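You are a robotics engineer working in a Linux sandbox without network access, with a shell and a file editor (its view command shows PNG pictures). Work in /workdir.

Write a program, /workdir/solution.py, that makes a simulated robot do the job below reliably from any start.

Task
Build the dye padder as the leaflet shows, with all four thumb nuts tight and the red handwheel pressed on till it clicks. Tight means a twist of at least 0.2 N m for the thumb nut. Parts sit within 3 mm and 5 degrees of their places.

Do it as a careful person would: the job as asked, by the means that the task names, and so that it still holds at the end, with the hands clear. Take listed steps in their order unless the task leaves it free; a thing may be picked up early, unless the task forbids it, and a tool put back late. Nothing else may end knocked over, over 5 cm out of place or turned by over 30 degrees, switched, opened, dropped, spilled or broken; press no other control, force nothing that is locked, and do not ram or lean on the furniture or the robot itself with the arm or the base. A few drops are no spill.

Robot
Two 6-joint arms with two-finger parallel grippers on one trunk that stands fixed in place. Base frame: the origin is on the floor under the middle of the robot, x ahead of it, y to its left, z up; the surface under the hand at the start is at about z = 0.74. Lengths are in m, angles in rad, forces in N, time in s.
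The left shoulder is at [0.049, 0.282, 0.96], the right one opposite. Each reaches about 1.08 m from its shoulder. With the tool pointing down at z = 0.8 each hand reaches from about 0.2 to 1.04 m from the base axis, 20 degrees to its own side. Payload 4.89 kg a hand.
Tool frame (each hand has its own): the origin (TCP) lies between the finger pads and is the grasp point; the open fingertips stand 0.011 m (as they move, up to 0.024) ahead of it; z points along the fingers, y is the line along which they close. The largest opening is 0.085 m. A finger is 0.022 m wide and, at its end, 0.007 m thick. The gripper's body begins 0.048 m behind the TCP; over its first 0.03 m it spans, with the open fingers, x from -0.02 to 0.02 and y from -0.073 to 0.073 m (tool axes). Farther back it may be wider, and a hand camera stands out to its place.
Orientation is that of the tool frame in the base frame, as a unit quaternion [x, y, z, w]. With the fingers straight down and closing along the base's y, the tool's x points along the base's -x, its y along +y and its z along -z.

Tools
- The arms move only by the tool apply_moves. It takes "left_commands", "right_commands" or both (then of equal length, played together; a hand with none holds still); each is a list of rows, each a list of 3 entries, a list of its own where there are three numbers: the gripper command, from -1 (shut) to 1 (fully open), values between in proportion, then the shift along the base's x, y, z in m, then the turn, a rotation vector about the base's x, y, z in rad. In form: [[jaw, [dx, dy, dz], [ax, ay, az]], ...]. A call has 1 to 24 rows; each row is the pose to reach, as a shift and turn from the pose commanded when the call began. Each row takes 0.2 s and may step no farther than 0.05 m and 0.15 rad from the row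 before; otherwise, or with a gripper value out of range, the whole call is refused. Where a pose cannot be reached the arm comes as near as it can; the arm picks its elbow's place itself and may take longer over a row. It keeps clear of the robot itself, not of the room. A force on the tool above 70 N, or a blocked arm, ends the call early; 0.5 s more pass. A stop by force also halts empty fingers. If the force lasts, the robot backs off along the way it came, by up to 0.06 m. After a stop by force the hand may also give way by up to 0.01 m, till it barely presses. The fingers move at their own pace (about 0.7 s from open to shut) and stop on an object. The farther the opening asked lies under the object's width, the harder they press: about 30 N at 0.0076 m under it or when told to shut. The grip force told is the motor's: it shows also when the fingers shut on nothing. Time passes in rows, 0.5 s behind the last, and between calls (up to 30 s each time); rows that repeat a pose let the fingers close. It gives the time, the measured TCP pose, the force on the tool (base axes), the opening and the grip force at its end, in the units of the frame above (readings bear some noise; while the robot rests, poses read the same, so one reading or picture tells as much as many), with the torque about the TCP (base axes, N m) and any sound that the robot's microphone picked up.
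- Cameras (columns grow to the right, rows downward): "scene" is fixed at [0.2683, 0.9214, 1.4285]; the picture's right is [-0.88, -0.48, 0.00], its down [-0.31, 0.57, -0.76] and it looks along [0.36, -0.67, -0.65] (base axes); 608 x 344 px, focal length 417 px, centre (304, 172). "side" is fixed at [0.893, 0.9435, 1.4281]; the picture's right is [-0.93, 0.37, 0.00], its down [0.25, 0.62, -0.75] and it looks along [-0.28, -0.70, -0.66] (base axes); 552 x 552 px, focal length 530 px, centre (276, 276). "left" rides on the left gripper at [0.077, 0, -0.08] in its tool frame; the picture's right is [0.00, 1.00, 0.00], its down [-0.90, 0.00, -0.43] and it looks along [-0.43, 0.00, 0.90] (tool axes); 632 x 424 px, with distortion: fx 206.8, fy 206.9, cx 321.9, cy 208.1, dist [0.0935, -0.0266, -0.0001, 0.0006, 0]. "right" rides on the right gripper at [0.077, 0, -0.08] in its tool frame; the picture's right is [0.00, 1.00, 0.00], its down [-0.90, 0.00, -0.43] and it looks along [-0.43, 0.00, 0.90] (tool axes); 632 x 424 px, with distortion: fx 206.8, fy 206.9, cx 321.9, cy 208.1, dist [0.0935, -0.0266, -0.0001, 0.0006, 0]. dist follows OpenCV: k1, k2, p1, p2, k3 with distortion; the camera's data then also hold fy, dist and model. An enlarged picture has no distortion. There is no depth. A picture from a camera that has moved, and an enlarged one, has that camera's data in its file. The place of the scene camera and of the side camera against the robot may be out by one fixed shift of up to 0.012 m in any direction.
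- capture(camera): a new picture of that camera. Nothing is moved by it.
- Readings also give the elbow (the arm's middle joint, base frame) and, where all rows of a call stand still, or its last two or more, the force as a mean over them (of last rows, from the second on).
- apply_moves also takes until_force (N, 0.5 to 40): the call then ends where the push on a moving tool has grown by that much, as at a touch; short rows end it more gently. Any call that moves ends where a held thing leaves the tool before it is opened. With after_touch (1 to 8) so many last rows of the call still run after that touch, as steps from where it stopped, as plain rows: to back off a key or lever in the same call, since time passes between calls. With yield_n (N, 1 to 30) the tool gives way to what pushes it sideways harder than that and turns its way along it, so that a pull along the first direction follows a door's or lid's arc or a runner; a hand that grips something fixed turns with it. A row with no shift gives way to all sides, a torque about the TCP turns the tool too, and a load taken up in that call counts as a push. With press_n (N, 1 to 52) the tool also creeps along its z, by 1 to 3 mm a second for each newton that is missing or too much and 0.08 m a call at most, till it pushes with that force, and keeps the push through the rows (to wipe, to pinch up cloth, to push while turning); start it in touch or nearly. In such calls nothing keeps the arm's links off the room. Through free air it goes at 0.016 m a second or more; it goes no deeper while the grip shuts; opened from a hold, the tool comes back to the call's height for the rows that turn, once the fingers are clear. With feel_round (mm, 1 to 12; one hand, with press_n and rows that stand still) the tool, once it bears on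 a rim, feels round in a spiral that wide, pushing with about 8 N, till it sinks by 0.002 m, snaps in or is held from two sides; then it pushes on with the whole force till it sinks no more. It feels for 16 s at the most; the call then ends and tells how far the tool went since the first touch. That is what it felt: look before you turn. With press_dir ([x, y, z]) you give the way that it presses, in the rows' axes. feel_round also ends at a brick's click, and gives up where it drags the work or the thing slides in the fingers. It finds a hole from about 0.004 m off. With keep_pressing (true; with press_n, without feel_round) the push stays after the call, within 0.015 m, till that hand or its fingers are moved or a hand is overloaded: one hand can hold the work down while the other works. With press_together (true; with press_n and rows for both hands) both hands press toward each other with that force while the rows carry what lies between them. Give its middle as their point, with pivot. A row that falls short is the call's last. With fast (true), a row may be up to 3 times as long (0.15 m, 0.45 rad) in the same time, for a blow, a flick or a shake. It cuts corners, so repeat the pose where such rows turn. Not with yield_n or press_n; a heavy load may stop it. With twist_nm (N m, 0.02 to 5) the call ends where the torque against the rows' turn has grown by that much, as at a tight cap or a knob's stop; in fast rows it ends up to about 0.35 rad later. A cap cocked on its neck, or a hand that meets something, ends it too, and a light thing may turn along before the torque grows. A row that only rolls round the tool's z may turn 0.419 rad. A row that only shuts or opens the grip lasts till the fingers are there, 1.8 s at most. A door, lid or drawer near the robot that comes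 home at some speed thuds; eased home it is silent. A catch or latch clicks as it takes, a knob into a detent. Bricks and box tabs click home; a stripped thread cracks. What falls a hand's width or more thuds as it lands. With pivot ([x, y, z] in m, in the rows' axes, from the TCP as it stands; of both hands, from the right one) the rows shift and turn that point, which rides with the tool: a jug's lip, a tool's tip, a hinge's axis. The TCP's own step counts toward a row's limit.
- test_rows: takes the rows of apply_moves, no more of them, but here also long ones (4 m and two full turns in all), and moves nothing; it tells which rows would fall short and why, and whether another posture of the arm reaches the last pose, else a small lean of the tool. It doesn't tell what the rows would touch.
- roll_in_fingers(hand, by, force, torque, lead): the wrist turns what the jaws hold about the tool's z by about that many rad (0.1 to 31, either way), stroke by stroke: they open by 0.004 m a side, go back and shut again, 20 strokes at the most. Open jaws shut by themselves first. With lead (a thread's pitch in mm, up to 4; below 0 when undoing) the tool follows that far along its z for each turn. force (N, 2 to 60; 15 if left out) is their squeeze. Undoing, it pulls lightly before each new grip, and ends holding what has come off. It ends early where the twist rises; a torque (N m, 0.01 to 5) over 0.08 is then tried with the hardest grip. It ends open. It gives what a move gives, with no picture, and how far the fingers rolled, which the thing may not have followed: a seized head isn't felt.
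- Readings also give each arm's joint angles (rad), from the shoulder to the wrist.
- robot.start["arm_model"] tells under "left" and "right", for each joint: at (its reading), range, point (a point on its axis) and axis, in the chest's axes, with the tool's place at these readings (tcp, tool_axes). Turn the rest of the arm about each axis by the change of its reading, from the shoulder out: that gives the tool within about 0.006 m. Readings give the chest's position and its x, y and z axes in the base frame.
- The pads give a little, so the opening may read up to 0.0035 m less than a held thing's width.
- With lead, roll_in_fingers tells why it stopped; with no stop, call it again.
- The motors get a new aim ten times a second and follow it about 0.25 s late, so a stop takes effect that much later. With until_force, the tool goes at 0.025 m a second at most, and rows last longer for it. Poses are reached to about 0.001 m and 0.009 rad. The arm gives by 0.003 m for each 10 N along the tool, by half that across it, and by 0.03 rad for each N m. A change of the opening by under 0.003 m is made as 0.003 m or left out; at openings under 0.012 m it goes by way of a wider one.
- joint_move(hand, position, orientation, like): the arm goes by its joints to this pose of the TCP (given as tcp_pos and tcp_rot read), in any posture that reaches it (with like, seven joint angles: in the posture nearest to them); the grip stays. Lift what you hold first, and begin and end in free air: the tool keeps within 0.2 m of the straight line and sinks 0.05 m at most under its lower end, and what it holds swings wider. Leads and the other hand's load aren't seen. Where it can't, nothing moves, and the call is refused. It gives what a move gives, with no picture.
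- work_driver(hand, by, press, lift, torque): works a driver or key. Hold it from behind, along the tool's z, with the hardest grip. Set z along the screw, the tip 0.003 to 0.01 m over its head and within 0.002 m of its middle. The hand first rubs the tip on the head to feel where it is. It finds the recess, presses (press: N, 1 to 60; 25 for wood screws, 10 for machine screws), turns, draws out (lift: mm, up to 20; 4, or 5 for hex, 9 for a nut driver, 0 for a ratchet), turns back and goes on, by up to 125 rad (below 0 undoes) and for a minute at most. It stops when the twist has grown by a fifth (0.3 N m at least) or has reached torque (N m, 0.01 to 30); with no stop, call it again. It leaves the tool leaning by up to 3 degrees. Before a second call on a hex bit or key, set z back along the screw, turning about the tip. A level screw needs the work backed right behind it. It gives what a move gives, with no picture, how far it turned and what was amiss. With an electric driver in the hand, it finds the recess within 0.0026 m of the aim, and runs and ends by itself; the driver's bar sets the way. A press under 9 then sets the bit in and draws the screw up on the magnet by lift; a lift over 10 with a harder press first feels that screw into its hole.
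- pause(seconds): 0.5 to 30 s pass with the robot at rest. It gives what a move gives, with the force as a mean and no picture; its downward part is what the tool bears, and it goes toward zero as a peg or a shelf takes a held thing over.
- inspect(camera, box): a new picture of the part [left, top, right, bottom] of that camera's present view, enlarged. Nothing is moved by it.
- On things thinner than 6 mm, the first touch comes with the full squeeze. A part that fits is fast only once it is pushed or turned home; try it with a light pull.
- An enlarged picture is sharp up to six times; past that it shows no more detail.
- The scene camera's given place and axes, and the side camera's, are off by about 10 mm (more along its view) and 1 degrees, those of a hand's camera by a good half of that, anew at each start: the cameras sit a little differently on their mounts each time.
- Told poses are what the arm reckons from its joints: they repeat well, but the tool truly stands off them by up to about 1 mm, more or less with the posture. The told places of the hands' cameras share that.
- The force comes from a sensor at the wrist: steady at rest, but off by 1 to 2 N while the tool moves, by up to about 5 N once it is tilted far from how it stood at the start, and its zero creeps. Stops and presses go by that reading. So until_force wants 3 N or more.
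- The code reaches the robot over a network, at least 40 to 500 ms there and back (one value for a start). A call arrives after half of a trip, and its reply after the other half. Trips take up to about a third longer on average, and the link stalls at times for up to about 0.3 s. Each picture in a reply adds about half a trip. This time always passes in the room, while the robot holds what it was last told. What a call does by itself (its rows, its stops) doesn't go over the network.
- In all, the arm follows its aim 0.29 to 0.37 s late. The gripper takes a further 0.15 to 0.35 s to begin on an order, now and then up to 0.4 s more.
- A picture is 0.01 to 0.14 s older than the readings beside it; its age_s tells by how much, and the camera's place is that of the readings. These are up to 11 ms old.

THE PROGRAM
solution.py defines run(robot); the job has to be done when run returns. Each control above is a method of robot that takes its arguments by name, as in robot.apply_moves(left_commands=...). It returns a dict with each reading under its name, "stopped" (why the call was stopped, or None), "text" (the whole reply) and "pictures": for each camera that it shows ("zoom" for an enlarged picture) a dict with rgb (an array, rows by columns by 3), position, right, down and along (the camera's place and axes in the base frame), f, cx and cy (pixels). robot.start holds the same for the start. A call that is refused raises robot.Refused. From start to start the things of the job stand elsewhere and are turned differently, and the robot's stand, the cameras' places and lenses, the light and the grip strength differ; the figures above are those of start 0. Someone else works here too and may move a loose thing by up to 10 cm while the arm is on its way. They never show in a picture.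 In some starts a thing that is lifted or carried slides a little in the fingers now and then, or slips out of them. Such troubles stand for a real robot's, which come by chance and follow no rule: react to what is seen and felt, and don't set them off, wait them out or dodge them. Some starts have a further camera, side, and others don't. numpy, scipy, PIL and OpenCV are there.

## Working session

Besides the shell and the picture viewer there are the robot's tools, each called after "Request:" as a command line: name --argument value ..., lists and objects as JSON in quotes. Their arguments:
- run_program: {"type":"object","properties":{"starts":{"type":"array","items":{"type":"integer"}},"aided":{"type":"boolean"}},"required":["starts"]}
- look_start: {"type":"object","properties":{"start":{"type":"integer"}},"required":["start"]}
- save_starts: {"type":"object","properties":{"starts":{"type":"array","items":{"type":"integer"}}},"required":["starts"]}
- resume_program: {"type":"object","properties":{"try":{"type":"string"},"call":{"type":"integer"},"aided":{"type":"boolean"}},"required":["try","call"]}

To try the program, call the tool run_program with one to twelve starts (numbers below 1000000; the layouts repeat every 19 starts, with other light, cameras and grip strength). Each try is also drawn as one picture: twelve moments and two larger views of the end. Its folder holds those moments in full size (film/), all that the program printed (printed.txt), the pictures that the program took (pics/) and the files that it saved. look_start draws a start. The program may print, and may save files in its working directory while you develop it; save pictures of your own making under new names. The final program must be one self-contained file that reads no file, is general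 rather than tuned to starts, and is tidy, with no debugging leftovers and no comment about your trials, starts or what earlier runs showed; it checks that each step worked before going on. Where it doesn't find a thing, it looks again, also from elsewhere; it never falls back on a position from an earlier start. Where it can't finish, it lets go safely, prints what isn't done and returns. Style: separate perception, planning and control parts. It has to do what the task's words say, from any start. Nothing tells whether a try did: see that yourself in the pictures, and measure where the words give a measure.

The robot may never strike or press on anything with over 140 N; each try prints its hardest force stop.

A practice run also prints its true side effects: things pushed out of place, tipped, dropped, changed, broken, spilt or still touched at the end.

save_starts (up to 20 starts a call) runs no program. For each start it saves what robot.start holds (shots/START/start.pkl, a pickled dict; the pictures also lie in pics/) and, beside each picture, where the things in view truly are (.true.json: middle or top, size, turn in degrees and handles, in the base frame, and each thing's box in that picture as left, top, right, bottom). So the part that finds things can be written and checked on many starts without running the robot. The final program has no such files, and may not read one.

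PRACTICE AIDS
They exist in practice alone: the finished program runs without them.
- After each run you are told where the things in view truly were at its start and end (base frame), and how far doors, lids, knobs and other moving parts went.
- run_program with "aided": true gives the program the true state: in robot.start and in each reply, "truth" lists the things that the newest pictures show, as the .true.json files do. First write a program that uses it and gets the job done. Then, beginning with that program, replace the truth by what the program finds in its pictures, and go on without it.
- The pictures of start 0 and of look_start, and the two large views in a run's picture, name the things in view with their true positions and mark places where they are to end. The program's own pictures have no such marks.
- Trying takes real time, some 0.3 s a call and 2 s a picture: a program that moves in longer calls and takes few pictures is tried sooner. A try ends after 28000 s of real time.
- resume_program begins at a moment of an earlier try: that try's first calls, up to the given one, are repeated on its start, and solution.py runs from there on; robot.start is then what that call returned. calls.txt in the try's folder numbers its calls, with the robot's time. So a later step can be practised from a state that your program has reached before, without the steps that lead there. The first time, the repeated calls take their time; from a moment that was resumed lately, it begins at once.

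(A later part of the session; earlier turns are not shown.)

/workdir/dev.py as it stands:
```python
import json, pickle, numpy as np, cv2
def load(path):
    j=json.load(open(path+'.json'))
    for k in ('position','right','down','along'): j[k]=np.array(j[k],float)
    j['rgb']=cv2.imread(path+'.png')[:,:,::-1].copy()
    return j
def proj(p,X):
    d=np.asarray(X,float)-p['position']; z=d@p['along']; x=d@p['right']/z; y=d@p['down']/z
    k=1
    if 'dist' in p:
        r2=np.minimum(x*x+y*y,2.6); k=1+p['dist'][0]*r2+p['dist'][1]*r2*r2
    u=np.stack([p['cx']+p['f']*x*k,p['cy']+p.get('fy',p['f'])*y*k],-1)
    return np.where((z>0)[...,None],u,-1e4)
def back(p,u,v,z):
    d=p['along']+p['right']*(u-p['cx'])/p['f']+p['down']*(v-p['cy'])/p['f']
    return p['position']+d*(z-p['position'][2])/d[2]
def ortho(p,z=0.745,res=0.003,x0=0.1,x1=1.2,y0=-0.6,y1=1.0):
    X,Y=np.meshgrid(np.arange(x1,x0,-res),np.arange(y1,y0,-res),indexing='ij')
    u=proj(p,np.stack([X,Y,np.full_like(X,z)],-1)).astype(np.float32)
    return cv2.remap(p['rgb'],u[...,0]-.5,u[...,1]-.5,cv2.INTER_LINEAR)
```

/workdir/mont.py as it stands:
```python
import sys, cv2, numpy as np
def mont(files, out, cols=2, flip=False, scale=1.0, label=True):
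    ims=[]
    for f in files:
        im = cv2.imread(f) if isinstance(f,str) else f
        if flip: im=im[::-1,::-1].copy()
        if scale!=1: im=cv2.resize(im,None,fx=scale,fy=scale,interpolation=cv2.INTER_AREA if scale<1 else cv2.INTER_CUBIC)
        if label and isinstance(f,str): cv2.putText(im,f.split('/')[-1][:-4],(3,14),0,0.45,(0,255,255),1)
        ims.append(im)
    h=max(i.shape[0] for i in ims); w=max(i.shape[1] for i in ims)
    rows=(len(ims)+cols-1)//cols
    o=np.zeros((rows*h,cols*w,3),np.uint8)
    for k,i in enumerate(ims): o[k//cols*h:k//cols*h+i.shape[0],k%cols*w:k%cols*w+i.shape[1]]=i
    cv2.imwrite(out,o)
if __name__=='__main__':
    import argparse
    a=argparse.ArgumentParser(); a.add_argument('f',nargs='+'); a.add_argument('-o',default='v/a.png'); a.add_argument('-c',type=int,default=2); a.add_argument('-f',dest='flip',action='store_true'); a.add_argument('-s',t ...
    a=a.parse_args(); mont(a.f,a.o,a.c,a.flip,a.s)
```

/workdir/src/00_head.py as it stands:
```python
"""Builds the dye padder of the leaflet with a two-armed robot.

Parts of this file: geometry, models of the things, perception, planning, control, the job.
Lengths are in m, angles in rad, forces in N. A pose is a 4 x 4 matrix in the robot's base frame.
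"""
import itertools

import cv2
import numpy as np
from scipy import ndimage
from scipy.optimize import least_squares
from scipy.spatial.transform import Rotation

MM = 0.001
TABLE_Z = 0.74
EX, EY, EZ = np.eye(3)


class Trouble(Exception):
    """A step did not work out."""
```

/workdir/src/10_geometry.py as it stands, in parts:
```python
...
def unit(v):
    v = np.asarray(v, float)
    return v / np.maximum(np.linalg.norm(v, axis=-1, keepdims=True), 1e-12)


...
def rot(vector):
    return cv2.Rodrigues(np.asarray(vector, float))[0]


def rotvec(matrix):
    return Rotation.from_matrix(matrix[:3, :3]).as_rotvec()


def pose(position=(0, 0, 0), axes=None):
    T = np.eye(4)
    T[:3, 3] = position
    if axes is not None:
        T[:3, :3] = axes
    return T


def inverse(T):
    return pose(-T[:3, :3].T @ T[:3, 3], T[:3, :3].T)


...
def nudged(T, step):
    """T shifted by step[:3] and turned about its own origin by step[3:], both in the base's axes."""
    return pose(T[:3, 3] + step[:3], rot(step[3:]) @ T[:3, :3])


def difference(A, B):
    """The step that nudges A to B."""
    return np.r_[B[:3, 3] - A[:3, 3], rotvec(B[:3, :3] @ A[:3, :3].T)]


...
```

Request:
run_program --starts '[0,2,3,8,9,10]' --aided true

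```text
start 0: the program ran to its end; ended at 65 s after 50 calls; force stops 0; side effects: none; picture: runs/006_start0/film.png
truly, at the start (base frame, m): padder base middle [0.585, 0.237, 0.81], turned 58.0 degrees; dye trough middle [0.829, 0.609, 0.759], turned 177.0 degrees; dip bar middle [0.746, 0.461, 0.754], turned 90.0 degrees; bottom bearing block middle [0.791, 0.095, 0.75], turned -91.0 degrees; bottom bearing block middle [0.666, -0.198, 0.766], turned -144.0 degrees; double bearing block middle [0.755, -0.04, 0.768], turned -113.0 degrees; double bearing block middle [0.768, -0.089, 0.768], turned -90.0 degrees; cap bearing block middle [0.768, -0.139, 0.757], turned -90.0 degrees; cap bearing block middle [0.768, -0.189, 0.757], turned -90.0 degrees; black roller middle [0.638, 0.54, 0.77], turned -180.0 degrees; orange roller middle [0.571, 0.55, 0.77], turned -180.0 degrees; spring buffer middle [0.723, 0.061, 0.758], turned 73.0 degrees; spring buffer middle [0.558, 0.06, 0.758], turned 127.0 degrees; spring buffer middle [0.627, 0.049, 0.758], turned -85.0 degrees; spring buffer middle [0.78, 0.009, 0.758], turned -158.0 degrees; thumb nut middle [0.552, -0.036, 0.755], turned 74.0 degrees
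truly, at the end (base frame, m): padder base middle [0.585, 0.237, 0.81], turned 58.0 degrees; dye trough middle [0.829, 0.609, 0.759], turned 177.0 degrees; dip bar middle [0.746, 0.461, 0.754], turned 90.0 degrees; bottom bearing block middle [0.791, 0.095, 0.75], turned -91.0 degrees; bottom bearing block middle [0.666, -0.198, 0.766], turned -144.0 degrees; double bearing block middle [0.755, -0.04, 0.768], turned -113.0 degrees; double bearing block middle [0.768, -0.089, 0.768], turned -90.0 degrees; cap bearing block middle [0.768, -0.139, 0.757], turned -90.0 degrees; cap bearing block middle [0.768, -0.189, 0.757], turned -90.0 degrees; black roller middle [0.638, 0.54, 0.77], turned -180.0 degrees; orange roller middle [0.571, 0.55, 0.77], turned -180.0 degrees; spring buffer middle [0.723, 0.061, 0.758], turned 73.0 degrees; spring buffer middle [0.558, 0.06, 0.758], turned 127.0 degrees; spring buffer middle [0.627, 0.049, 0.758], turned -85.0 degrees; spring buffer middle [0.78, 0.009, 0.758], turned -158.0 degrees; thumb nut middle [0.552, -0.036, 0.755], turned 74.0 degrees

start 2: the program ran to its end; ended at 66 s after 50 calls; force stops 0; side effects: none; picture: runs/006_start2/film.png
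truly, at the start (base frame, m): padder base middle [0.586, 0.287, 0.81], turned 127.0 degrees; dye trough middle [0.778, 0.677, 0.76], turned -179.0 degrees; dip bar middle [0.746, 0.511, 0.754], turned 90.0 degrees; bottom bearing block middle [0.768, 0.105, 0.766], turned -90.0 degrees; bottom bearing block middle [0.768, 0.055, 0.766], turned -90.0 degrees; double bearing block middle [0.768, 0.005, 0.768], turned -90.0 degrees; double bearing block middle [0.768, -0.045, 0.768], turned -90.0 degrees; cap bearing block middle [0.768, -0.095, 0.757], turned -90.0 degrees; cap bearing block middle [0.689, -0.184, 0.75], turned -86.0 degrees; black roller middle [0.639, 0.589, 0.77], turned -180.0 degrees; orange roller middle [0.572, 0.6, 0.77], turned -180.0 degrees; spring buffer middle [0.65, -0.067, 0.758], turned -144.0 degrees; spring buffer middle [0.602, 0.078, 0.758], turned -117.0 degrees; spring buffer middle [0.534, -0.001, 0.749], turned 91.0 degrees; spring buffer middle [0.704, -0.051, 0.758], turned -173.0 degrees; thumb nut middle [0.668, 0.085, 0.755], turned -90.0 degrees
truly, at the end (base frame, m): padder base middle [0.586, 0.287, 0.81], turned 127.0 degrees; dye trough middle [0.778, 0.677, 0.76], turned -179.0 degrees; dip bar middle [0.746, 0.511, 0.754], turned 90.0 degrees; bottom bearing block middle [0.768, 0.105, 0.766], turned -90.0 degrees; bottom bearing block middle [0.768, 0.055, 0.766], turned -90.0 degrees; double bearing block middle [0.768, 0.005, 0.768], turned -90.0 degrees; double bearing block middle [0.768, -0.045, 0.768], turned -90.0 degrees; cap bearing block middle [0.768, -0.095, 0.757], turned -90.0 degrees; cap bearing block middle [0.689, -0.184, 0.75], turned -86.0 degrees; black roller middle [0.639, 0.589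, 0.77], turned -180.0 degrees; orange roller middle [0.572, 0.6, 0.77], turned -180.0 degrees; spring buffer middle [0.65, -0.067, 0.758], turned -144.0 degrees; spring buffer middle [0.602, 0.078, 0.758], turned -117.0 degrees; spring buffer middle [0.534, -0.001, 0.749], turned 91.0 degrees; spring buffer middle [0.704, -0.051, 0.758], turned -173.0 degrees; thumb nut middle [0.668, 0.085, 0.755], turned -90.0 degrees

start 3: the program ran to its end; ended at 56 s after 50 calls; force stops 0; side effects: none; picture: runs/006_start3/film.png
truly, at the start (base frame, m): padder base middle [0.607, 0.27, 0.81], turned -21.0 degrees; dye trough middle [0.789, 0.646, 0.76], turned 87.0 degrees; dip bar middle [0.761, 0.458, 0.754], turned 89.0 degrees; bottom bearing block middle [0.757, 0.068, 0.766], turned -86.0 degrees; bottom bearing block middle [0.791, 0.0, 0.766], turned -18.0 degrees; double bearing block middle [0.621, -0.132, 0.768], turned -11.0 degrees; double bearing block middle [0.556, -0.075, 0.768], turned -168.0 degrees; cap bearing block middle [0.748, -0.104, 0.757], turned 164.0 degrees; cap bearing block middle [0.784, -0.224, 0.75], turned -88.0 degrees; black roller middle [0.654, 0.538, 0.77], turned 179.0 degrees; orange roller middle [0.587, 0.549, 0.77], turned 179.0 degrees; spring buffer middle [0.542, 0.055, 0.758], turned -176.0 degrees; spring buffer middle [0.679, 0.07, 0.758], turned 39.0 degrees; spring buffer middle [0.621, -0.058, 0.758], turned -41.0 degrees; spring buffer middle [0.804, -0.07, 0.758], turned -14.0 degrees; thumb nut middle [0.617, 0.082, 0.75], turned 172.0 degrees
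truly, at the end (base frame, m): padder base middle [0.607, 0.27, 0.81], turned -21.0 degrees; dye trough middle [0.789, 0.646, 0.76], turned 87.0 degrees; dip bar middle [0.761, 0.458, 0.754], turned 89.0 degrees; bottom bearing block middle [0.757, 0.068, 0.766], turned -86.0 degrees; bottom bearing block middle [0.791, 0.0, 0.766], turned -18.0 degrees; double bearing block middle [0.621, -0.132, 0.768], turned -11.0 degrees; double bearing block middle [0.556, -0.075, 0.768], turned -168.0 degrees; cap bearing block middle [0.748, -0.104, 0.757], turned 164.0 degrees; cap bearing block middle [0.784, -0.224, 0.75], turned -88.0 degrees; black roller middle [0.654, 0.538, 0.77], turned 179.0 degrees; orange roller middle [0.587, 0.549, 0.77], turned 179.0 degrees; spring buffer middle [0.542, 0.055, 0.758], turned -176.0 degrees; spring buffer middle [0.679, 0.07, 0.758], turned 39.0 degrees; spring buffer middle [0.621, -0.058, 0.758], turned -41.0 degrees; spring buffer middle [0.804, -0.07, 0.758], turned -14.0 degrees; thumb nut middle [0.617, 0.082, 0.75], turned 172.0 degrees

start 8: the program ran to its end; ended at 62 s after 50 calls; force stops 0; side effects: none; picture: runs/006_start8/film.png
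truly, at the start (base frame, m): padder base middle [0.639, 0.256, 0.81], turned -148.0 degrees; dye trough middle [0.875, 0.589, 0.76], turned 141.0 degrees; dip bar middle [0.846, 0.461, 0.754], turned 90.0 degrees; bottom bearing block middle [0.832, 0.079, 0.765], turned 155.0 degrees; bottom bearing block middle [0.901, 0.001, 0.766], turned -84.0 degrees; double bearing block middle [0.818, -0.032, 0.768], turned -172.0 degrees; double bearing block middle [0.868, -0.095, 0.768], turned -90.0 degrees; cap bearing block middle [0.928, -0.135, 0.755], turned 100.0 degrees; cap bearing block middle [0.903, -0.22, 0.755], turned 60.0 degrees; black roller middle [0.739, 0.539, 0.77], turned -180.0 degrees; orange roller middle [0.672, 0.55, 0.77], turned 180.0 degrees; spring buffer middle [0.773, -0.085, 0.758], turned 111.0 degrees; spring buffer middle [0.661, -0.106, 0.758], turned 83.0 degrees; spring buffer middle [0.739, -0.008, 0.758], turned 17.0 degrees; spring buffer middle [0.756, -0.192, 0.758], turned -67.0 degrees; thumb nut middle [0.725, 0.046, 0.755], turned 147.0 degrees
truly, at the end (base frame, m): padder base middle [0.639, 0.256, 0.81], turned -148.0 degrees; dye trough middle [0.875, 0.589, 0.76], turned 141.0 degrees; dip bar middle [0.846, 0.461, 0.754], turned 90.0 degrees; bottom bearing block middle [0.832, 0.079, 0.765], turned 155.0 degrees; bottom bearing block middle [0.901, 0.001, 0.766], turned -84.0 degrees; double bearing block middle [0.818, -0.032, 0.768], turned -172.0 degrees; double bearing block middle [0.868, -0.095, 0.768], turned -90.0 degrees; cap bearing block middle [0.928, -0.135, 0.755], turned 100.0 degrees; cap bearing block middle [0.903, -0.22, 0.755], turned 60.0 degrees; black roller middle [0.739, 0.539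, 0.77], turned -180.0 degrees; orange roller middle [0.672, 0.55, 0.77], turned 180.0 degrees; spring buffer middle [0.773, -0.085, 0.758], turned 111.0 degrees; spring buffer middle [0.661, -0.106, 0.758], turned 83.0 degrees; spring buffer middle [0.739, -0.008, 0.758], turned 17.0 degrees; spring buffer middle [0.756, -0.192, 0.758], turned -67.0 degrees; thumb nut middle [0.725, 0.046, 0.755], turned 147.0 degrees

start 9: the program ran to its end; ended at 58 s after 50 calls; force stops 0; side effects: none; picture: runs/006_start9/film.png
truly, at the start (base frame, m): padder base middle [0.749, 0.171, 0.81], turned 152.0 degrees; dye trough middle [0.808, 0.56, 0.76], turned 11.0 degrees; dip bar middle [0.804, 0.381, 0.754], turned 93.0 degrees; bottom bearing block middle [0.835, 0.002, 0.766], turned -93.0 degrees; bottom bearing block middle [0.832, -0.048, 0.766], turned -93.0 degrees; double bearing block middle [0.829, -0.098, 0.768], turned -93.0 degrees; double bearing block middle [0.826, -0.148, 0.768], turned -93.0 degrees; cap bearing block middle [0.682, -0.037, 0.757], turned -164.0 degrees; cap bearing block middle [0.82, -0.247, 0.757], turned -93.0 degrees; black roller middle [0.693, 0.455, 0.77], turned -177.0 degrees; orange roller middle [0.626, 0.462, 0.77], turned -177.0 degrees; spring buffer middle [0.598, -0.067, 0.749], turned -99.0 degrees; spring buffer middle [0.685, -0.132, 0.758], turned -178.0 degrees; spring buffer middle [0.625, -0.033, 0.758], turned 4.0 degrees; spring buffer middle [0.625, -0.125, 0.758], turned 97.0 degrees; thumb nut middle [0.66, -0.17, 0.755], turned -172.0 degrees
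truly, at the end (base frame, m): padder base middle [0.749, 0.171, 0.81], turned 152.0 degrees; dye trough middle [0.808, 0.56, 0.76], turned 11.0 degrees; dip bar middle [0.804, 0.381, 0.754], turned 93.0 degrees; bottom bearing block middle [0.835, 0.002, 0.766], turned -93.0 degrees; bottom bearing block middle [0.832, -0.048, 0.766], turned -93.0 degrees; double bearing block middle [0.829, -0.098, 0.768], turned -93.0 degrees; double bearing block middle [0.826, -0.148, 0.768], turned -93.0 degrees; cap bearing block middle [0.682, -0.037, 0.757], turned -164.0 degrees; cap bearing block middle [0.82, -0.247, 0.757], turned -93.0 degrees; black roller middle [0.693, 0.455, 0.77], turned -177.0 degrees; orange roller middle [0.626, 0.462, 0.77], turned -177.0 degrees; spring buffer middle [0.598, -0.067, 0.749], turned -99.0 degrees; spring buffer middle [0.685, -0.132, 0.758], turned -178.0 degrees; spring buffer middle [0.625, -0.033, 0.758], turned 4.0 degrees; spring buffer middle [0.625, -0.125, 0.758], turned 97.0 degrees; thumb nut middle [0.66, -0.17, 0.755], turned -172.0 degrees

start 10: the program ran to its end; ended at 57 s after 50 calls; force stops 0; side effects: none; picture: runs/006_start10/film.png
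truly, at the start (base frame, m): padder base middle [0.628, 0.253, 0.81], turned 85.0 degrees; dye trough middle [0.872, 0.663, 0.76], turned 126.0 degrees; dip bar middle [0.8, 0.459, 0.754], turned 88.0 degrees; bottom bearing block middle [0.819, 0.099, 0.75], turned -127.0 degrees; bottom bearing block middle [0.801, -0.017, 0.766], turned 125.0 degrees; double bearing block middle [0.775, -0.221, 0.767], turned 21.0 degrees; double bearing block middle [0.818, -0.095, 0.768], turned -90.0 degrees; cap bearing block middle [0.868, -0.154, 0.756], turned -93.0 degrees; cap bearing block middle [0.855, -0.219, 0.755], turned 133.0 degrees; black roller middle [0.696, 0.542, 0.77], turned 178.0 degrees; orange roller middle [0.629, 0.555, 0.77], turned 178.0 degrees; spring buffer middle [0.675, -0.006, 0.758], turned -92.0 degrees; spring buffer middle [0.584, 0.089, 0.749], turned 36.0 degrees; spring buffer middle [0.709, 0.005, 0.758], turned 8.0 degrees; spring buffer middle [0.867, -0.01, 0.758], turned 65.0 degrees; thumb nut middle [0.589, 0.013, 0.748], turned -14.0 degrees
truly, at the end (base frame, m): padder base middle [0.628, 0.253, 0.81], turned 85.0 degrees; dye trough middle [0.872, 0.663, 0.76], turned 126.0 degrees; dip bar middle [0.8, 0.459, 0.754], turned 88.0 degrees; bottom bearing block middle [0.819, 0.099, 0.75], turned -127.0 degrees; bottom bearing block middle [0.801, -0.017, 0.766], turned 125.0 degrees; double bearing block middle [0.775, -0.221, 0.767], turned 21.0 degrees; double bearing block middle [0.818, -0.095, 0.768], turned -90.0 degrees; cap bearing block middle [0.868, -0.154, 0.756], turned -93.0 degrees; cap bearing block middle [0.855, -0.219, 0.755], turned 133.0 degrees; black roller middle [0.696, 0.542, 0.77], turned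 178.0 degrees; orange roller middle [0.629, 0.555, 0.77], turned 178.0 degrees; spring buffer middle [0.675, -0.006, 0.758], turned -92.0 degrees; spring buffer middle [0.584, 0.089, 0.749], turned 36.0 degrees; spring buffer middle [0.709, 0.005, 0.758], turned 8.0 degrees; spring buffer middle [0.867, -0.01, 0.758], turned 65.0 degrees; thumb nut middle [0.589, 0.013, 0.748], turned -14.0 degrees
```

```bash
cd /workdir; ls -d runs/*; ls -la --time-style=full-iso runs/006*/log.pkl
```

```text
runs/002_start0
runs/003_start0
runs/004_start0
runs/005_start0
runs/005_start2
runs/005_start3
runs/006_start0
runs/006_start10
runs/006_start2
runs/006_start3
runs/006_start8
runs/006_start9
-rw-r--r-- 1 agent agent 10981562 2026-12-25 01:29:12.910125113 +0000 runs/006_start0/log.pkl
-rw-r--r-- 1 agent agent 10514200 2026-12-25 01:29:46.462126528 +0000 runs/006_start10/log.pkl
-rw-r--r-- 1 agent agent  9554524 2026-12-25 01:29:11.434125051 +0000 runs/006_start2/log.pkl
-rw-r--r-- 1 agent agent 12119561 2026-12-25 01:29:02.254124664 +0000 runs/006_start3/log.pkl
-rw-r--r-- 1 agent agent 10198329 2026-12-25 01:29:06.626124848 +0000 runs/006_start8/log.pkl
-rw-r--r-- 1 agent agent 10880002 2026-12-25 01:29:40.570126280 +0000 runs/006_start9/log.pkl
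```

```bash
cd /workdir; df -h . | tail -1; cat >> dev.py <<'EOF'
def loadlog(d):
    L=pickle.load(open(d+'/log.pkl','rb'))
    for p in L: p['rgb']=cv2.imdecode(p['rgb'],1)
    return L
EOF
cat > t1.py <<'EOF'
from dev import *
exec(open('src/00_head.py').read()+open('src/10_geometry.py').read())
from mont import mont
np.set_printoptions(precision=2,suppress=True,linewidth=200)
L=loadlog('runs/006_start0')
for p in L:
    C=pose(p['position'],np.stack([p['right'],p['down'],p['along']],1))
    M=inverse(p['tcp'])@C
    print(p['hand'],p['tag'],M[:3,3]*1000, np.degrees(rotvec(M)), 'tcp-aim',difference(p['aim'],p['tcp'])*1000,p['f'],p['cx'],p['cy'],p['age_s'])
mont([p['rgb'][:,:,::-1] for p in L if p['tag'] in('base',)]+[p['rgb'][:,:,::-1] for p in L if p['tag'] in('fingers',)][:3],'v/a.png',3,scale=0.8)
EOF
python3 t1.py
```

```text
/dev/vda        252G  1.7G   80G   2% /
left cal [ 77.6    0.76 -80.3 ] [-20.01 -20.01  88.46] tcp-aim [ 0.27 -0.5   0.74  0.    0.    2.  ] 431.3 318.0 297.2 0.046
left base [ 77.6    0.76 -80.3 ] [-20.01 -20.    88.46] tcp-aim [ 0.27 -0.5   0.74  0.    0.    2.  ] 485.7 314.7 159.7 0.048
left cal [ 76.98   0.74 -80.44] [-19.97 -20.07  88.44] tcp-aim [ 0.38 -0.06 -0.06  2.17  3.91 -1.81] 431.3 318.0 297.2 0.023
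left base [ 76.92   0.87 -80.54] [-19.95 -20.09  88.45] tcp-aim [ 0.38 -0.06 -0.06  2.17  3.91 -1.81] 404.8 341.8 174.5 0.028
left cal [ 76.53  -0.14 -80.62] [-19.97 -20.12  88.5 ] tcp-aim [ 0.2  -0.36 -0.34  0.71 -0.59 -3.59] 431.3 318.0 297.2 0.029
left base [ 76.61  -0.08 -80.6 ] [-19.97 -20.14  88.51] tcp-aim [ 0.2  -0.36 -0.34  0.71 -0.59 -3.59] 302.9 310.1 201.1 0.044
left cal [ 77.36   0.67 -80.07] [-19.96 -19.94  88.38] tcp-aim [-0.06 -0.5   0.15 -2.75  0.67 -3.52] 431.3 318.0 297.2 0.039
left base [ 77.36   0.57 -80.07] [-19.96 -19.93  88.37] tcp-aim [-0.06 -0.5   0.15 -2.75  0.67 -3.52] 330.0 315.2 205.5 0.034
left cal [ 77.39  -0.45 -80.34] [-19.92 -19.99  88.41] tcp-aim [ 0.48 -0.34  0.24  0.52 -2.78 -2.62] 431.3 318.0 297.2 0.053
left base [ 77.3   -0.49 -80.34] [-19.91 -20.    88.4 ] tcp-aim [ 0.48 -0.34  0.24  0.52 -2.78 -2.62] 406.2 291.8 175.4 0.025
left cal [ 77.2   -0.64 -80.36] [-19.93 -19.99  88.36] tcp-aim [ 0.2  -0.24 -0.34  1.54 -3.69 -2.81] 431.3 318.0 297.2 0.029
left base [ 77.2   -0.64 -80.36] [-19.94 -20.    88.34] tcp-aim [ 0.2  -0.24 -0.34  1.54 -3.69 -2.81] 302.4 322.7 200.9 0.045
left fingers [ 77.09  -0.52 -80.4 ] [-19.89 -19.89  88.45] tcp-aim [ 0.1  -0.24 -0.24  0.46 -2.01 -0.95] 550.5 316.0 22.1 0.032
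left fingers [ 77.17  -0.58 -80.38] [-19.89 -19.89  88.45] tcp-aim [ 0.1  -0.24 -0.24  0.46 -2.01 -0.95] 550.5 316.0 22.1 0.031
left fingers [ 77.01  -0.46 -80.41] [-19.89 -19.89  88.45] tcp-aim [ 0.1  -0.14 -0.24  0.46 -2.01 -0.95] 550.5 316.0 22.1 0.02
right cal [ 77.56  -0.3  -79.24] [-20.19 -20.02  88.48] tcp-aim [-0.24 -0.35 -0.   -2.    2.    2.  ] 431.3 318.0 297.2 0.04
right again [ 77.66  -0.3  -79.24] [-20.2  -20.02  88.49] tcp-aim [-0.24 -0.35 -0.   -2.    2.    2.  ] 431.3 318.0 297.2 0.052
right cal [ 77.52   0.11 -79.56] [-20.07 -20.09  88.47] tcp-aim [-0.26 -0.78  0.1   0.52  2.78 -1.81] 431.3 318.0 297.2 0.033
right again [ 77.46   0.24 -79.56] [-20.07 -20.1   88.48] tcp-aim [-0.26 -0.78  0.1   0.52  2.78 -1.81] 431.3 318.0 297.2 0.029
right cal [ 76.78   0.58 -79.23] [-20.01 -20.13  88.41] tcp-aim [-0.17 -0.36  0.07 -0.64 -1.92  2.72] 431.3 318.0 297.2 0.047
right again [ 76.78   0.58 -79.23] [-20.02 -20.14  88.43] tcp-aim [-0.17 -0.36  0.07 -0.64 -1.92  2.72] 431.3 318.0 297.2 0.053
right cal [ 77.19  -0.25 -79.16] [-20.07 -19.99  88.37] tcp-aim [-0.49 -0.55  0.14  3.52  0.67 -2.75] 431.3 318.0 297.2 0.05
right again [ 77.19  -0.15 -79.16] [-20.06 -19.99  88.35] tcp-aim [-0.49 -0.55  0.14  3.52  0.67 -2.75] 431.3 318.0 297.2 0.032
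right cal [ 77.01  -0.69 -79.71] [-19.93 -19.83  88.32] tcp-aim [ 0.04 -0.32 -0.   -2.78 -0.52 -5.4 ] 431.3 318.0 297.2 0.034
right again [ 76.88  -0.63 -79.71] [-19.93 -19.82  88.3 ] tcp-aim [ 0.04 -0.32 -0.   -2.78 -0.52 -5.4 ] 431.3 318.0 297.2 0.053
right cal [ 75.9   -0.01 -79.42] [-19.84 -19.92  88.36] tcp-aim [-0.17 -0.14 -0.23 -0.44 -0.23 -0.86] 431.3 318.0 297.2 0.045
right again [ 75.82  -0.09 -79.33] [-19.85 -19.92  88.34] tcp-aim [-0.17 -0.14 -0.23 -0.44 -0.23 -0.86] 431.3 318.0 297.2 0.027
right fingers [ 75.87   0.09 -79.52] [-19.85 -19.95  88.49] tcp-aim [-0.17 -0.14 -0.43 -0.53 -0.5   1.82] 550.5 316.0 22.1 0.047
right fingers [ 75.87   0.09 -79.52] [-19.84 -19.95  88.49] tcp-aim [-0.17 -0.14 -0.43 -0.53 -0.5   1.82] 550.5 316.0 22.1 0.047
right fingers [ 75.87   0.09 -79.52] [-19.85 -19.95  88.49] tcp-aim [-0.17 -0.14 -0.43 -0.53 -0.5   1.82] 550.5 316.0 22.1 0.046
```

View /workdir/v/a.png

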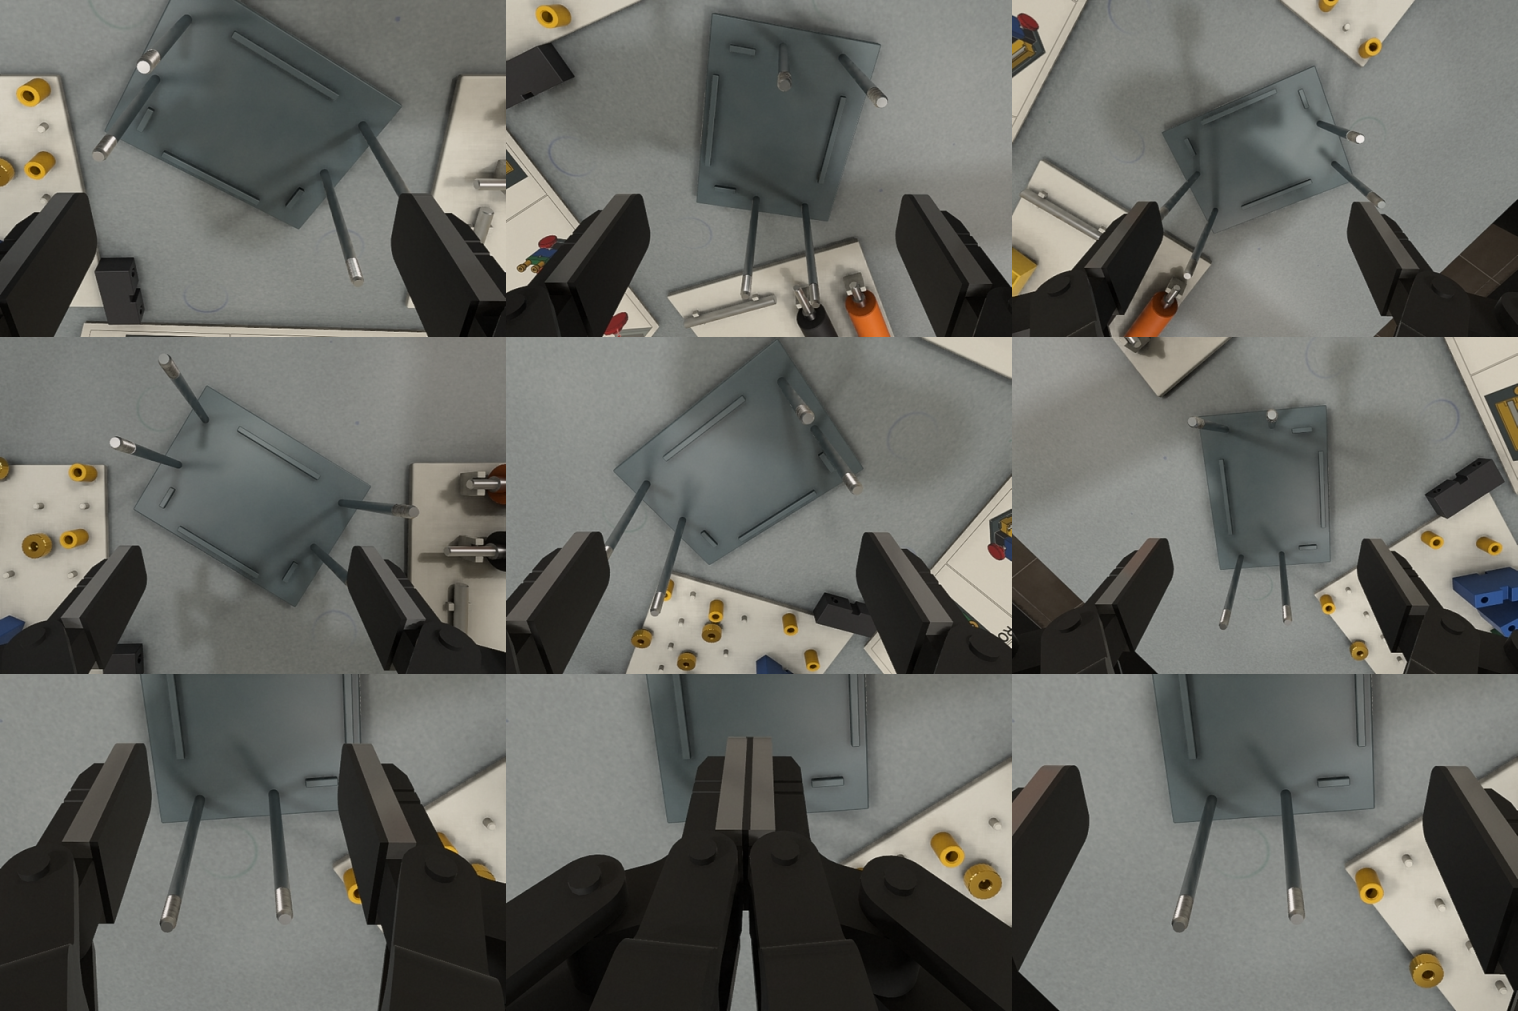

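```bash
cd /workdir; cat > t2.py <<'EOF'
from dev import *
import time
exec(open('src/00_head.py').read()+open('src/10_geometry.py').read())
from mont import mont
np.set_printoptions(precision=2,suppress=True,linewidth=200)
MOUNT = pose([0.077, 0, -0.08], np.array([[0, 1, 0], [-0.9026, 0, -0.4305], [-0.4305, 0, 0.9026]]).T)
def told(p):
    U,_,Vt=np.linalg.svd(np.stack([p['right'],p['down'],p['along']],1)); return pose(p['position'],U@Vt)
def feats(p, half=0.5):
    C=told(p); K=np.array([[p['f'],0,p['cx']-half],[0,p['f'],p['cy']-half],[0,0,1]])
    # plan view
    d=C[:3,:3]@np.linalg.inv(K)@[316,210,1]; c=C[:3,3]+d*(0.745-C[2,3])/d[2]
    res=0.0007; n=760
    A=np.array([[0,res,c[0]-n/2*res],[res,0,c[1]-n/2*res],[0,0,0.745]]); A[:,2]-=C[:3,3]
    H=K@C[:3,:3].T@A
    g=cv2.cvtColor(p['rgb'],cv2.COLOR_RGB2GRAY)
    o=cv2.warpPerspective(g,H,(n,n),flags=cv2.INTER_CUBIC|cv2.WARP_INVERSE_MAP,borderMode=cv2.BORDER_REPLICATE)
    m=cv2.erode(cv2.warpPerspective(np.full_like(g,255),H,(n,n),flags=cv2.INTER_NEAREST|cv2.WARP_INVERSE_MAP),np.ones((9,9)))
    f=np.log(o.astype(np.float32)+20); f=cv2.GaussianBlur(f,(0,0),1.0)-cv2.GaussianBlur(f,(0,0),8)
    return dict(C=C,K=K,H=H,A=A,o=o,m=m,f=f,c=c)
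def matches(a,b):
    # patches of a's plan view looked up in b's
    res=0.0007; off=np.array([a['c'][1]-b['c'][1],a['c'][0]-b['c'][0]])/res
    w,s=20,26
    ma=cv2.erode(a['m'],np.ones((2*w+1,2*w+1)),borderValue=0,borderType=cv2.BORDER_CONSTANT); mb=cv2.erode(b['m'],np.ones((2*w+21,2*w+21)),borderValue=0,borderType=cv2.BORDER_CONSTANT)
    out=[]
    for y in range(w,760-w,24):
        for x in range(w,760-w,24):
            X,Y=np.round([x,y]+off).astype(int)
            if not ma[y,x] or min(X,Y)<w+s or max(X,Y)>=760-w-s or not mb[Y,X]: continue
            r=cv2.matchTemplate(b['f'][Y-w-s:Y+w+s+1,X-w-s:X+w+s+1],a['f'][y-w:y+w+1,x-w:x+w+1],cv2.TM_CCOEFF_NORMED)
            _,v,_,(i,j)=cv2.minMaxLoc(r)
            if v<0.45 or min(i,j)<3 or max(i,j)>2*s-3: continue
            q=r[j-1:j+2,i-1:i+2]; g=np.array([q[1,2]-q[1,0],q[2,1]-q[0,1]])/2
            Hh=np.array([[q[1,2]+q[1,0]-2*q[1,1],(q[2,2]+q[0,0]-q[0,2]-q[2,0])/4],[0,q[2,1]+q[0,1]-2*q[1,1]]]); Hh[1,0]=Hh[0,1]
            ev=np.linalg.eigvalsh(-Hh)
            if ev[0]<0.25*ev[1]: continue
            d=-np.linalg.solve(Hh,g)
            out.append([x,y,X+i-s+d[0],Y+j-s+d[1],v])
    out=np.array(out).reshape(-1,5)
    ra=np.c_[out[:,:2],np.ones(len(out))]@(a['C'][:3,:3].T@a['A']).T; rb=np.c_[out[:,2:4],np.ones(len(out))]@(b['C'][:3,:3].T@b['A']).T
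    return unit(ra),unit(rb),out[:,4]
def solve(F,M,flex=True):
    n=len(F)
    def geo(x):
        D=pose(x[:3],rot(x[3:6])); Cs=[nudged(f['C'],x[6+6*i:12+6*i] if flex else np.zeros(6))@D for i,f in enumerate(F)]
        gap=[];Z=[]
        for (i,j),(ra,rb,v) in M.items():
            da,db=ra@Cs[i][:3,:3].T,rb@Cs[j][:3,:3].T; b=Cs[j][:3,3]-Cs[i][:3,3]; nn=np.cross(da,db); n2=(nn*nn).sum(1)
            gap.append(nn@b/np.sqrt(n2)); t=(np.cross(b,db)*nn).sum(1)/n2; Z.append(Cs[i][:3,3]+da*t[:,None])
        return np.concatenate(gap),np.concatenate(Z)
    def res(x,s):
        g=geo(x)[0]/s; g=np.sign(g)*np.sqrt(np.log1p(g*g))*s/0.0004
        pr=(x[6:].reshape(-1,6)/np.r_[[0.00015]*3,[0.0003]*3]).ravel()
        return np.r_[g,pr,x[:3]/0.01,x[3:6]/0.02]
    x=np.zeros(6+6*n*flex)
    for s in (0.003,0.001,0.0003): x=least_squares(res,x,args=(s,),x_scale=0.001,max_nfev=15).x
    g,X=geo(x); ok=abs(g)<0.0004
    z=X[ok,2]; zt=np.median(z[abs(z-0.74)<0.004]); k=ok&(abs(X[:,2]-zt)<0.002)
    pl=np.linalg.lstsq(np.c_[X[k,:2]-X[k,:2].mean(0),np.ones(k.sum())],X[k,2],rcond=None)[0]
    return x,ok.sum(),len(g),np.median(abs(g))*1000,pl*1000
if __name__=='__main__':
  import sys
  cal={}
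  for s in (0,2,3,8,9,10):
    L=loadlog(f'runs/006_start{s}')
    for h in ('left','right'):
        t=time.time()
        F=[feats(p) for p in L if p['tag']=='cal' and p['hand']==h]
        M={(i,j):matches(F[i],F[j]) for i in range(6) for j in range(i+1,6)}
        for flex in (False,True):
            x,n,N,med,pl=solve(F,M,flex)
            print(s,h,x[:3]*1000,np.degrees(x[3:6]),n,N,'%.3f'%med,pl,'%.1fs'%(time.time()-t), (abs(x[6:].reshape(-1,6)).max(0)*1000) if flex else '')
        cal[s,h]=x[:6]
  pickle.dump(cal,open('cal006.pkl','wb'))
EOF
python3 t2.py
```

```text
0 left [3.16 5.17 4.51] [ 0.32 -0.37  0.03] 1264 1609 0.138 [ -0.22   2.14 740.63] 0.6s 
0 left [3.06 5.33 6.35] [ 0.37 -0.35  0.  ] 1298 1609 0.069 [ -0.75   1.68 740.49] 1.4s [0.09 0.1  0.17 0.24 0.16 0.06]
0 right [ -0.07   0.18 264.  ] [-0.29 -0.03  1.04] 763 997 0.193 [0. 0. 0.] 0.6s 
0 right [ -0.03   0.36 267.32] [0.   0.1  0.07] 997 997 0.022 [0. 0. 0.] 1.2s [0.1  0.36 0.47 0.38 0.11 0.06]
2 left [-0.49 -2.63 -4.14] [ 0.03 -0.45  0.81] 1350 1717 0.149 [ -0.54  -0.87 740.77] 0.6s 
2 left [-1.85 -2.58 -3.22] [ 0.04 -0.23  0.25] 1380 1717 0.070 [ -0.91  -0.19 740.79] 1.4s [0.11 0.09 0.17 0.14 0.19 0.19]
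2 right [ -1.7   -0.54 256.09] [-0.28  5.29 -1.18] 502 877 0.328 [ 62.03 -85.18 744.7 ] 0.6s 
2 right [  0.17   0.25 267.71] [0.04 0.05 0.01] 877 877 0.023 [0. 0. 0.] 1.3s [0.53 0.35 0.22 0.38 0.52 0.21]
3 left [ 3.5   0.59 -0.99] [-0.14  0.02 -0.37] 1187 1562 0.156 [ -0.07   0.62 741.04] 0.6s 
3 left [ 3.99  0.39 -0.3 ] [-0.15 -0.06 -0.18] 1248 1562 0.108 [ -0.78  -0.22 740.87] 1.4s [0.12 0.11 0.11 0.16 0.16 0.19]
3 right [  0.21  -0.35 268.7 ] [ 2.46 -6.88  0.4 ] 500 824 0.257 [-12.14 115.24 744.55] 0.6s 
3 right [  0.05  -0.34 268.1 ] [-0.07 -0.04 -0.03] 824 824 0.035 [0. 0. 0.] 1.4s [0.44 0.41 0.3  0.44 0.4  0.17]
8 left [-7.75  0.01 10.12] [-0.05 -0.16 -0.46] 1132 1431 0.179 [  1.23   0.23 741.32] 0.6s 
8 left [-6.86  0.01 10.94] [-0.03 -0.31 -0.06] 1144 1431 0.073 [  0.5   -0.19 741.22] 1.4s [0.05 0.14 0.24 0.29 0.09 0.11]
8 right [ 7.24 -3.11 12.98] [ 0.76  0.22 -0.09] 284 738 0.682 [ -9.83   7.95 738.96] 0.6s 
8 right [ 5.61 -3.58 24.72] [ 0.75  0.45 -0.39] 286 738 0.630 [ -8.11  10.53 740.1 ] 2.1s [0.23 0.24 0.14 0.28 0.28 0.15]
9 left [-7.67 -3.05  6.02] [-0.45  0.13 -0.1 ] 951 1301 0.210 [ -0.85  -0.27 740.07] 0.6s 
9 left [-7.87 -2.99  7.03] [-0.44  0.17 -0.25] 983 1301 0.108 [ -0.92  -0.5  740.18] 1.4s [0.09 0.11 0.16 0.21 0.09 0.16]
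9 right [  0.17   0.92 262.72] [ 7.16 -2.34  0.15] 753 1207 0.230 [  1.83 -56.81 743.42] 0.6s 
9 right [  0.03   0.11 263.  ] [0.16 0.21 0.  ] 1200 1207 0.021 [0. 0. 0.] 1.7s [0.34 0.52 0.24 0.55 0.3  0.19]
10 left [-3.59  2.53  4.93] [-0.19  0.03  0.14] 1307 1696 0.178 [ -3.45  -1.88 740.86] 0.6s 
10 left [-2.93  2.79  5.5 ] [-0.16 -0.08  0.38] 1332 1696 0.065 [ -3.2   -1.77 741.15] 1.5s [0.12 0.1  0.25 0.12 0.13 0.24]
10 right [-2.53  3.89 34.47] [ 0.15 -0.29  0.63] 420 1056 0.590 [ -0.37  -0.38 739.33] 0.6s 
10 right [-1.69  2.54 83.68] [ 0.18 -0.45  0.79] 525 1056 0.403 [ -2.98   4.   740.31] 1.8s [0.51 0.42 0.4  0.48 0.57 0.17]
numpy/_core/fromnumeric.py:3860: RuntimeWarning: Mean of empty slice.
  return _methods._mean(a, axis=axis, dtype=dtype,
numpy/_core/_methods.py:144: RuntimeWarning: invalid value encountered in scalar divide
  ret = ret.dtype.type(ret / rcount)
/workdir/t2.py:60: RuntimeWarning: Mean of empty slice.
  pl=np.linalg.lstsq(np.c_[X[k,:2]-X[k,:2].mean(0),np.ones(k.sum())],X[k,2],rcond=None)[0]
numpy/_core/_methods.py:136: RuntimeWarning: invalid value encountered in divide
  ret = um.true_divide(
```

```bash
cd /workdir; cat > t3.py <<'EOF'
from t2 import *
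def solve2(F,M,flex=True,sz=0.001):
    n=len(F)
    def geo(x):
        D=pose(x[:3],rot(x[3:6])); Cs=[nudged(f['C'],x[7+6*i:13+6*i] if flex else np.zeros(6))@D for i,f in enumerate(F)]
        out=[]
        for (i,j),(ra,rb,v) in M.items():
            da,db=ra@Cs[i][:3,:3].T,rb@Cs[j][:3,:3].T
            o=[]
            for z in (0.74+x[6],0.748+x[6]):
                A=Cs[i][:3,3]+da*((z-Cs[i][2,3])/da[:,2])[:,None]; B=Cs[j][:3,3]+db*((z-Cs[j][2,3])/db[:,2])[:,None]
                o.append((A-B)[:,:2])
            out.append(o[0])
        return np.concatenate(out)
    x=np.zeros(7+6*n*flex)
    for s in (0.004,0.002,0.001,0.0005,0.0003,0.0003):
        w=1/(1+(geo(x)**2).sum(1)/s**2)
        def res(x):
            pr=(x[7:].reshape(-1,6)/np.r_[[0.00015]*3,[0.0003]*3]).ravel()
            return np.r_[(geo(x)*w[:,None]).ravel()/0.0004,pr,x[:3]/0.01,x[3:6]/0.02,x[6]/sz]
        x=least_squares(res,x,x_scale=0.001,max_nfev=4).x
    g=np.linalg.norm(geo(x),axis=1); ok=g<0.0006
    return x,ok.sum(),len(g),np.median(g[ok])*1000
def padview(p,D):
    C=MOUNT@D; K=np.array([[p['f'],0,p['cx']-.5],[0,p['f'],p['cy']-.5],[0,0,1]])
    res=0.0002
    A=np.array([[0,0,0.011],[res,0,-0.03],[0,-res,0.03]]); A[:,2]-=C[:3,3]
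    o=cv2.warpPerspective(p['rgb'],K@C[:3,:3].T@A,(300,250),flags=cv2.INTER_CUBIC|cv2.WARP_INVERSE_MAP)[:,:,::-1].copy()
    o=np.clip(o*1.5,0,255).astype(np.uint8)
    for y in (-0.0075,0,0.0075): o[::4,int(round((y+0.03)/res))]=(0,0,255)
    for z in (0.0242,0.0242-0.0375): o[int(round((0.03-z)/res)),::4]=(0,0,255)
    return o[:,90:210]
if __name__=='__main__':
  cal={}; ims=[]
  for s in (0,2,3,8,9,10):
    L=loadlog(f'runs/006_start{s}')
    for h in ('left','right'):
        t=time.time()
        F=[feats(p) for p in L if p['tag']=='cal' and p['hand']==h]
        M={(i,j):matches(F[i],F[j]) for i in range(6) for j in range(i+1,6)}
        for flex in (False,True):
            x,n,N,med=solve2(F,M,flex)
            print(s,h,x[:3]*1000,np.degrees(x[3:6]),n,N,'%.3f z%.2f'%(med,x[6]*1000),'%.1fs'%(time.time()-t), (abs(x[7:].reshape(-1,6)).max(0)*1000) if flex else '')
        cal[s,h]=x[:6]
        ims.append(padview([p for p in L if p['tag']=='fingers' and p['hand']==h][1],pose(x[:3],rot(x[3:6]))))
  pickle.dump(cal,open('cal006.pkl','wb'))
  mont(ims,'v/a.png',6,scale=2)
EOF
python3 t3.py
```

```text
0 left [3.25 4.82 4.56] [ 0.27 -0.38 -0.04] 1120 1609 0.181 z0.58 0.6s 
0 left [3.1  5.16 5.96] [ 0.34 -0.35 -0.08] 1154 1609 0.091 z0.46 1.0s [0.06 0.1  0.18 0.23 0.2  0.23]
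0 right [-3.72 -4.6   0.  ] [-0.66 -0.54 -0.71] 32 997 0.442 z2.13 0.4s 
0 right [-6.51 -5.33  3.24] [-0.78 -0.   -1.32] 36 997 0.387 z1.80 0.9s [0.1  0.08 0.04 0.07 0.13 0.04]
2 left [-0.52 -2.69 -4.46] [ 0.02 -0.45  0.85] 1229 1717 0.200 z0.89 0.5s 
2 left [-1.69 -2.76 -4.05] [ 0.   -0.25  0.29] 1257 1717 0.095 z0.79 1.1s [0.12 0.08 0.14 0.24 0.22 0.19]
2 right [-6.92 -9.36 -1.17] [-0.81  0.43 -0.2 ] 11 877 0.448 z1.37 0.4s 
2 right [-5.88 -8.81 -1.35] [-0.71  0.22 -0.43] 14 877 0.504 z1.71 0.9s [0.09 0.01 0.03 0.01 0.11 0.01]
3 left [ 3.76  0.36 -0.35] [-0.17 -0.02 -0.26] 1073 1562 0.202 z0.97 0.5s 
3 left [ 4.16  0.24 -0.37] [-0.18 -0.09 -0.13] 1093 1562 0.137 z0.72 1.0s [0.12 0.07 0.09 0.14 0.22 0.16]
3 right [  1.71 -10.19  -0.6 ] [-1.16  0.32  0.05] 3 824 0.343 z1.12 0.4s 
3 right [  1.15 -10.98  -0.44] [-1.33  0.45 -0.02] 4 824 0.333 z1.42 0.9s [0.08 0.03 0.02 0.03 0.09 0.02]
8 left [-7.56  0.01 10.95] [-0.04 -0.18 -0.4 ] 990 1431 0.231 z1.18 0.6s 
8 left [-6.81 -0.17 11.03] [-0.05 -0.32 -0.02] 996 1431 0.087 z1.01 1.1s [0.05 0.14 0.24 0.29 0.14 0.26]
8 right [ 9.07 -6.12  2.69] [-0.01 -1.05 -0.51] 4 738 0.157 z0.41 0.5s 
8 right [ 5.15 -7.18  0.12] [ 0.26 -0.53 -0.04] 11 738 0.271 z0.05 0.9s [0.   0.01 0.01 0.02 0.01 0.01]
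9 left [-7.48 -3.13  6.89] [-0.46  0.1  -0.07] 810 1301 0.257 z0.05 0.5s 
9 left [-7.62 -3.16  6.25] [-0.48  0.12 -0.14] 822 1301 0.116 z0.27 1.0s [0.09 0.11 0.2  0.24 0.18 0.16]
9 right [-4.75 -0.22  8.35] [-0.09 -0.09 -0.04] 65 1207 0.401 z5.16 0.4s 
9 right [-5.01 -0.27  9.65] [-0.07 -0.03 -0.25] 79 1207 0.333 z4.62 0.9s [0.12 0.24 0.09 0.28 0.14 0.06]
10 left [-3.43  2.72  2.84] [-0.19 -0.    0.28] 1065 1696 0.214 z1.43 0.5s 
10 left [-3.08  2.69  5.12] [-0.18 -0.06  0.37] 1199 1696 0.116 z1.12 1.0s [0.15 0.09 0.18 0.31 0.62 0.63]
10 right [-3.48  0.59 18.74] [-0.36 -0.04 -0.32] 60 1056 0.383 z4.08 0.5s 
10 right [-3.14  1.53 14.5 ] [-0.17 -0.17  0.23] 59 1056 0.342 z4.08 0.9s [0.17 0.12 0.05 0.15 0.19 0.05]
```

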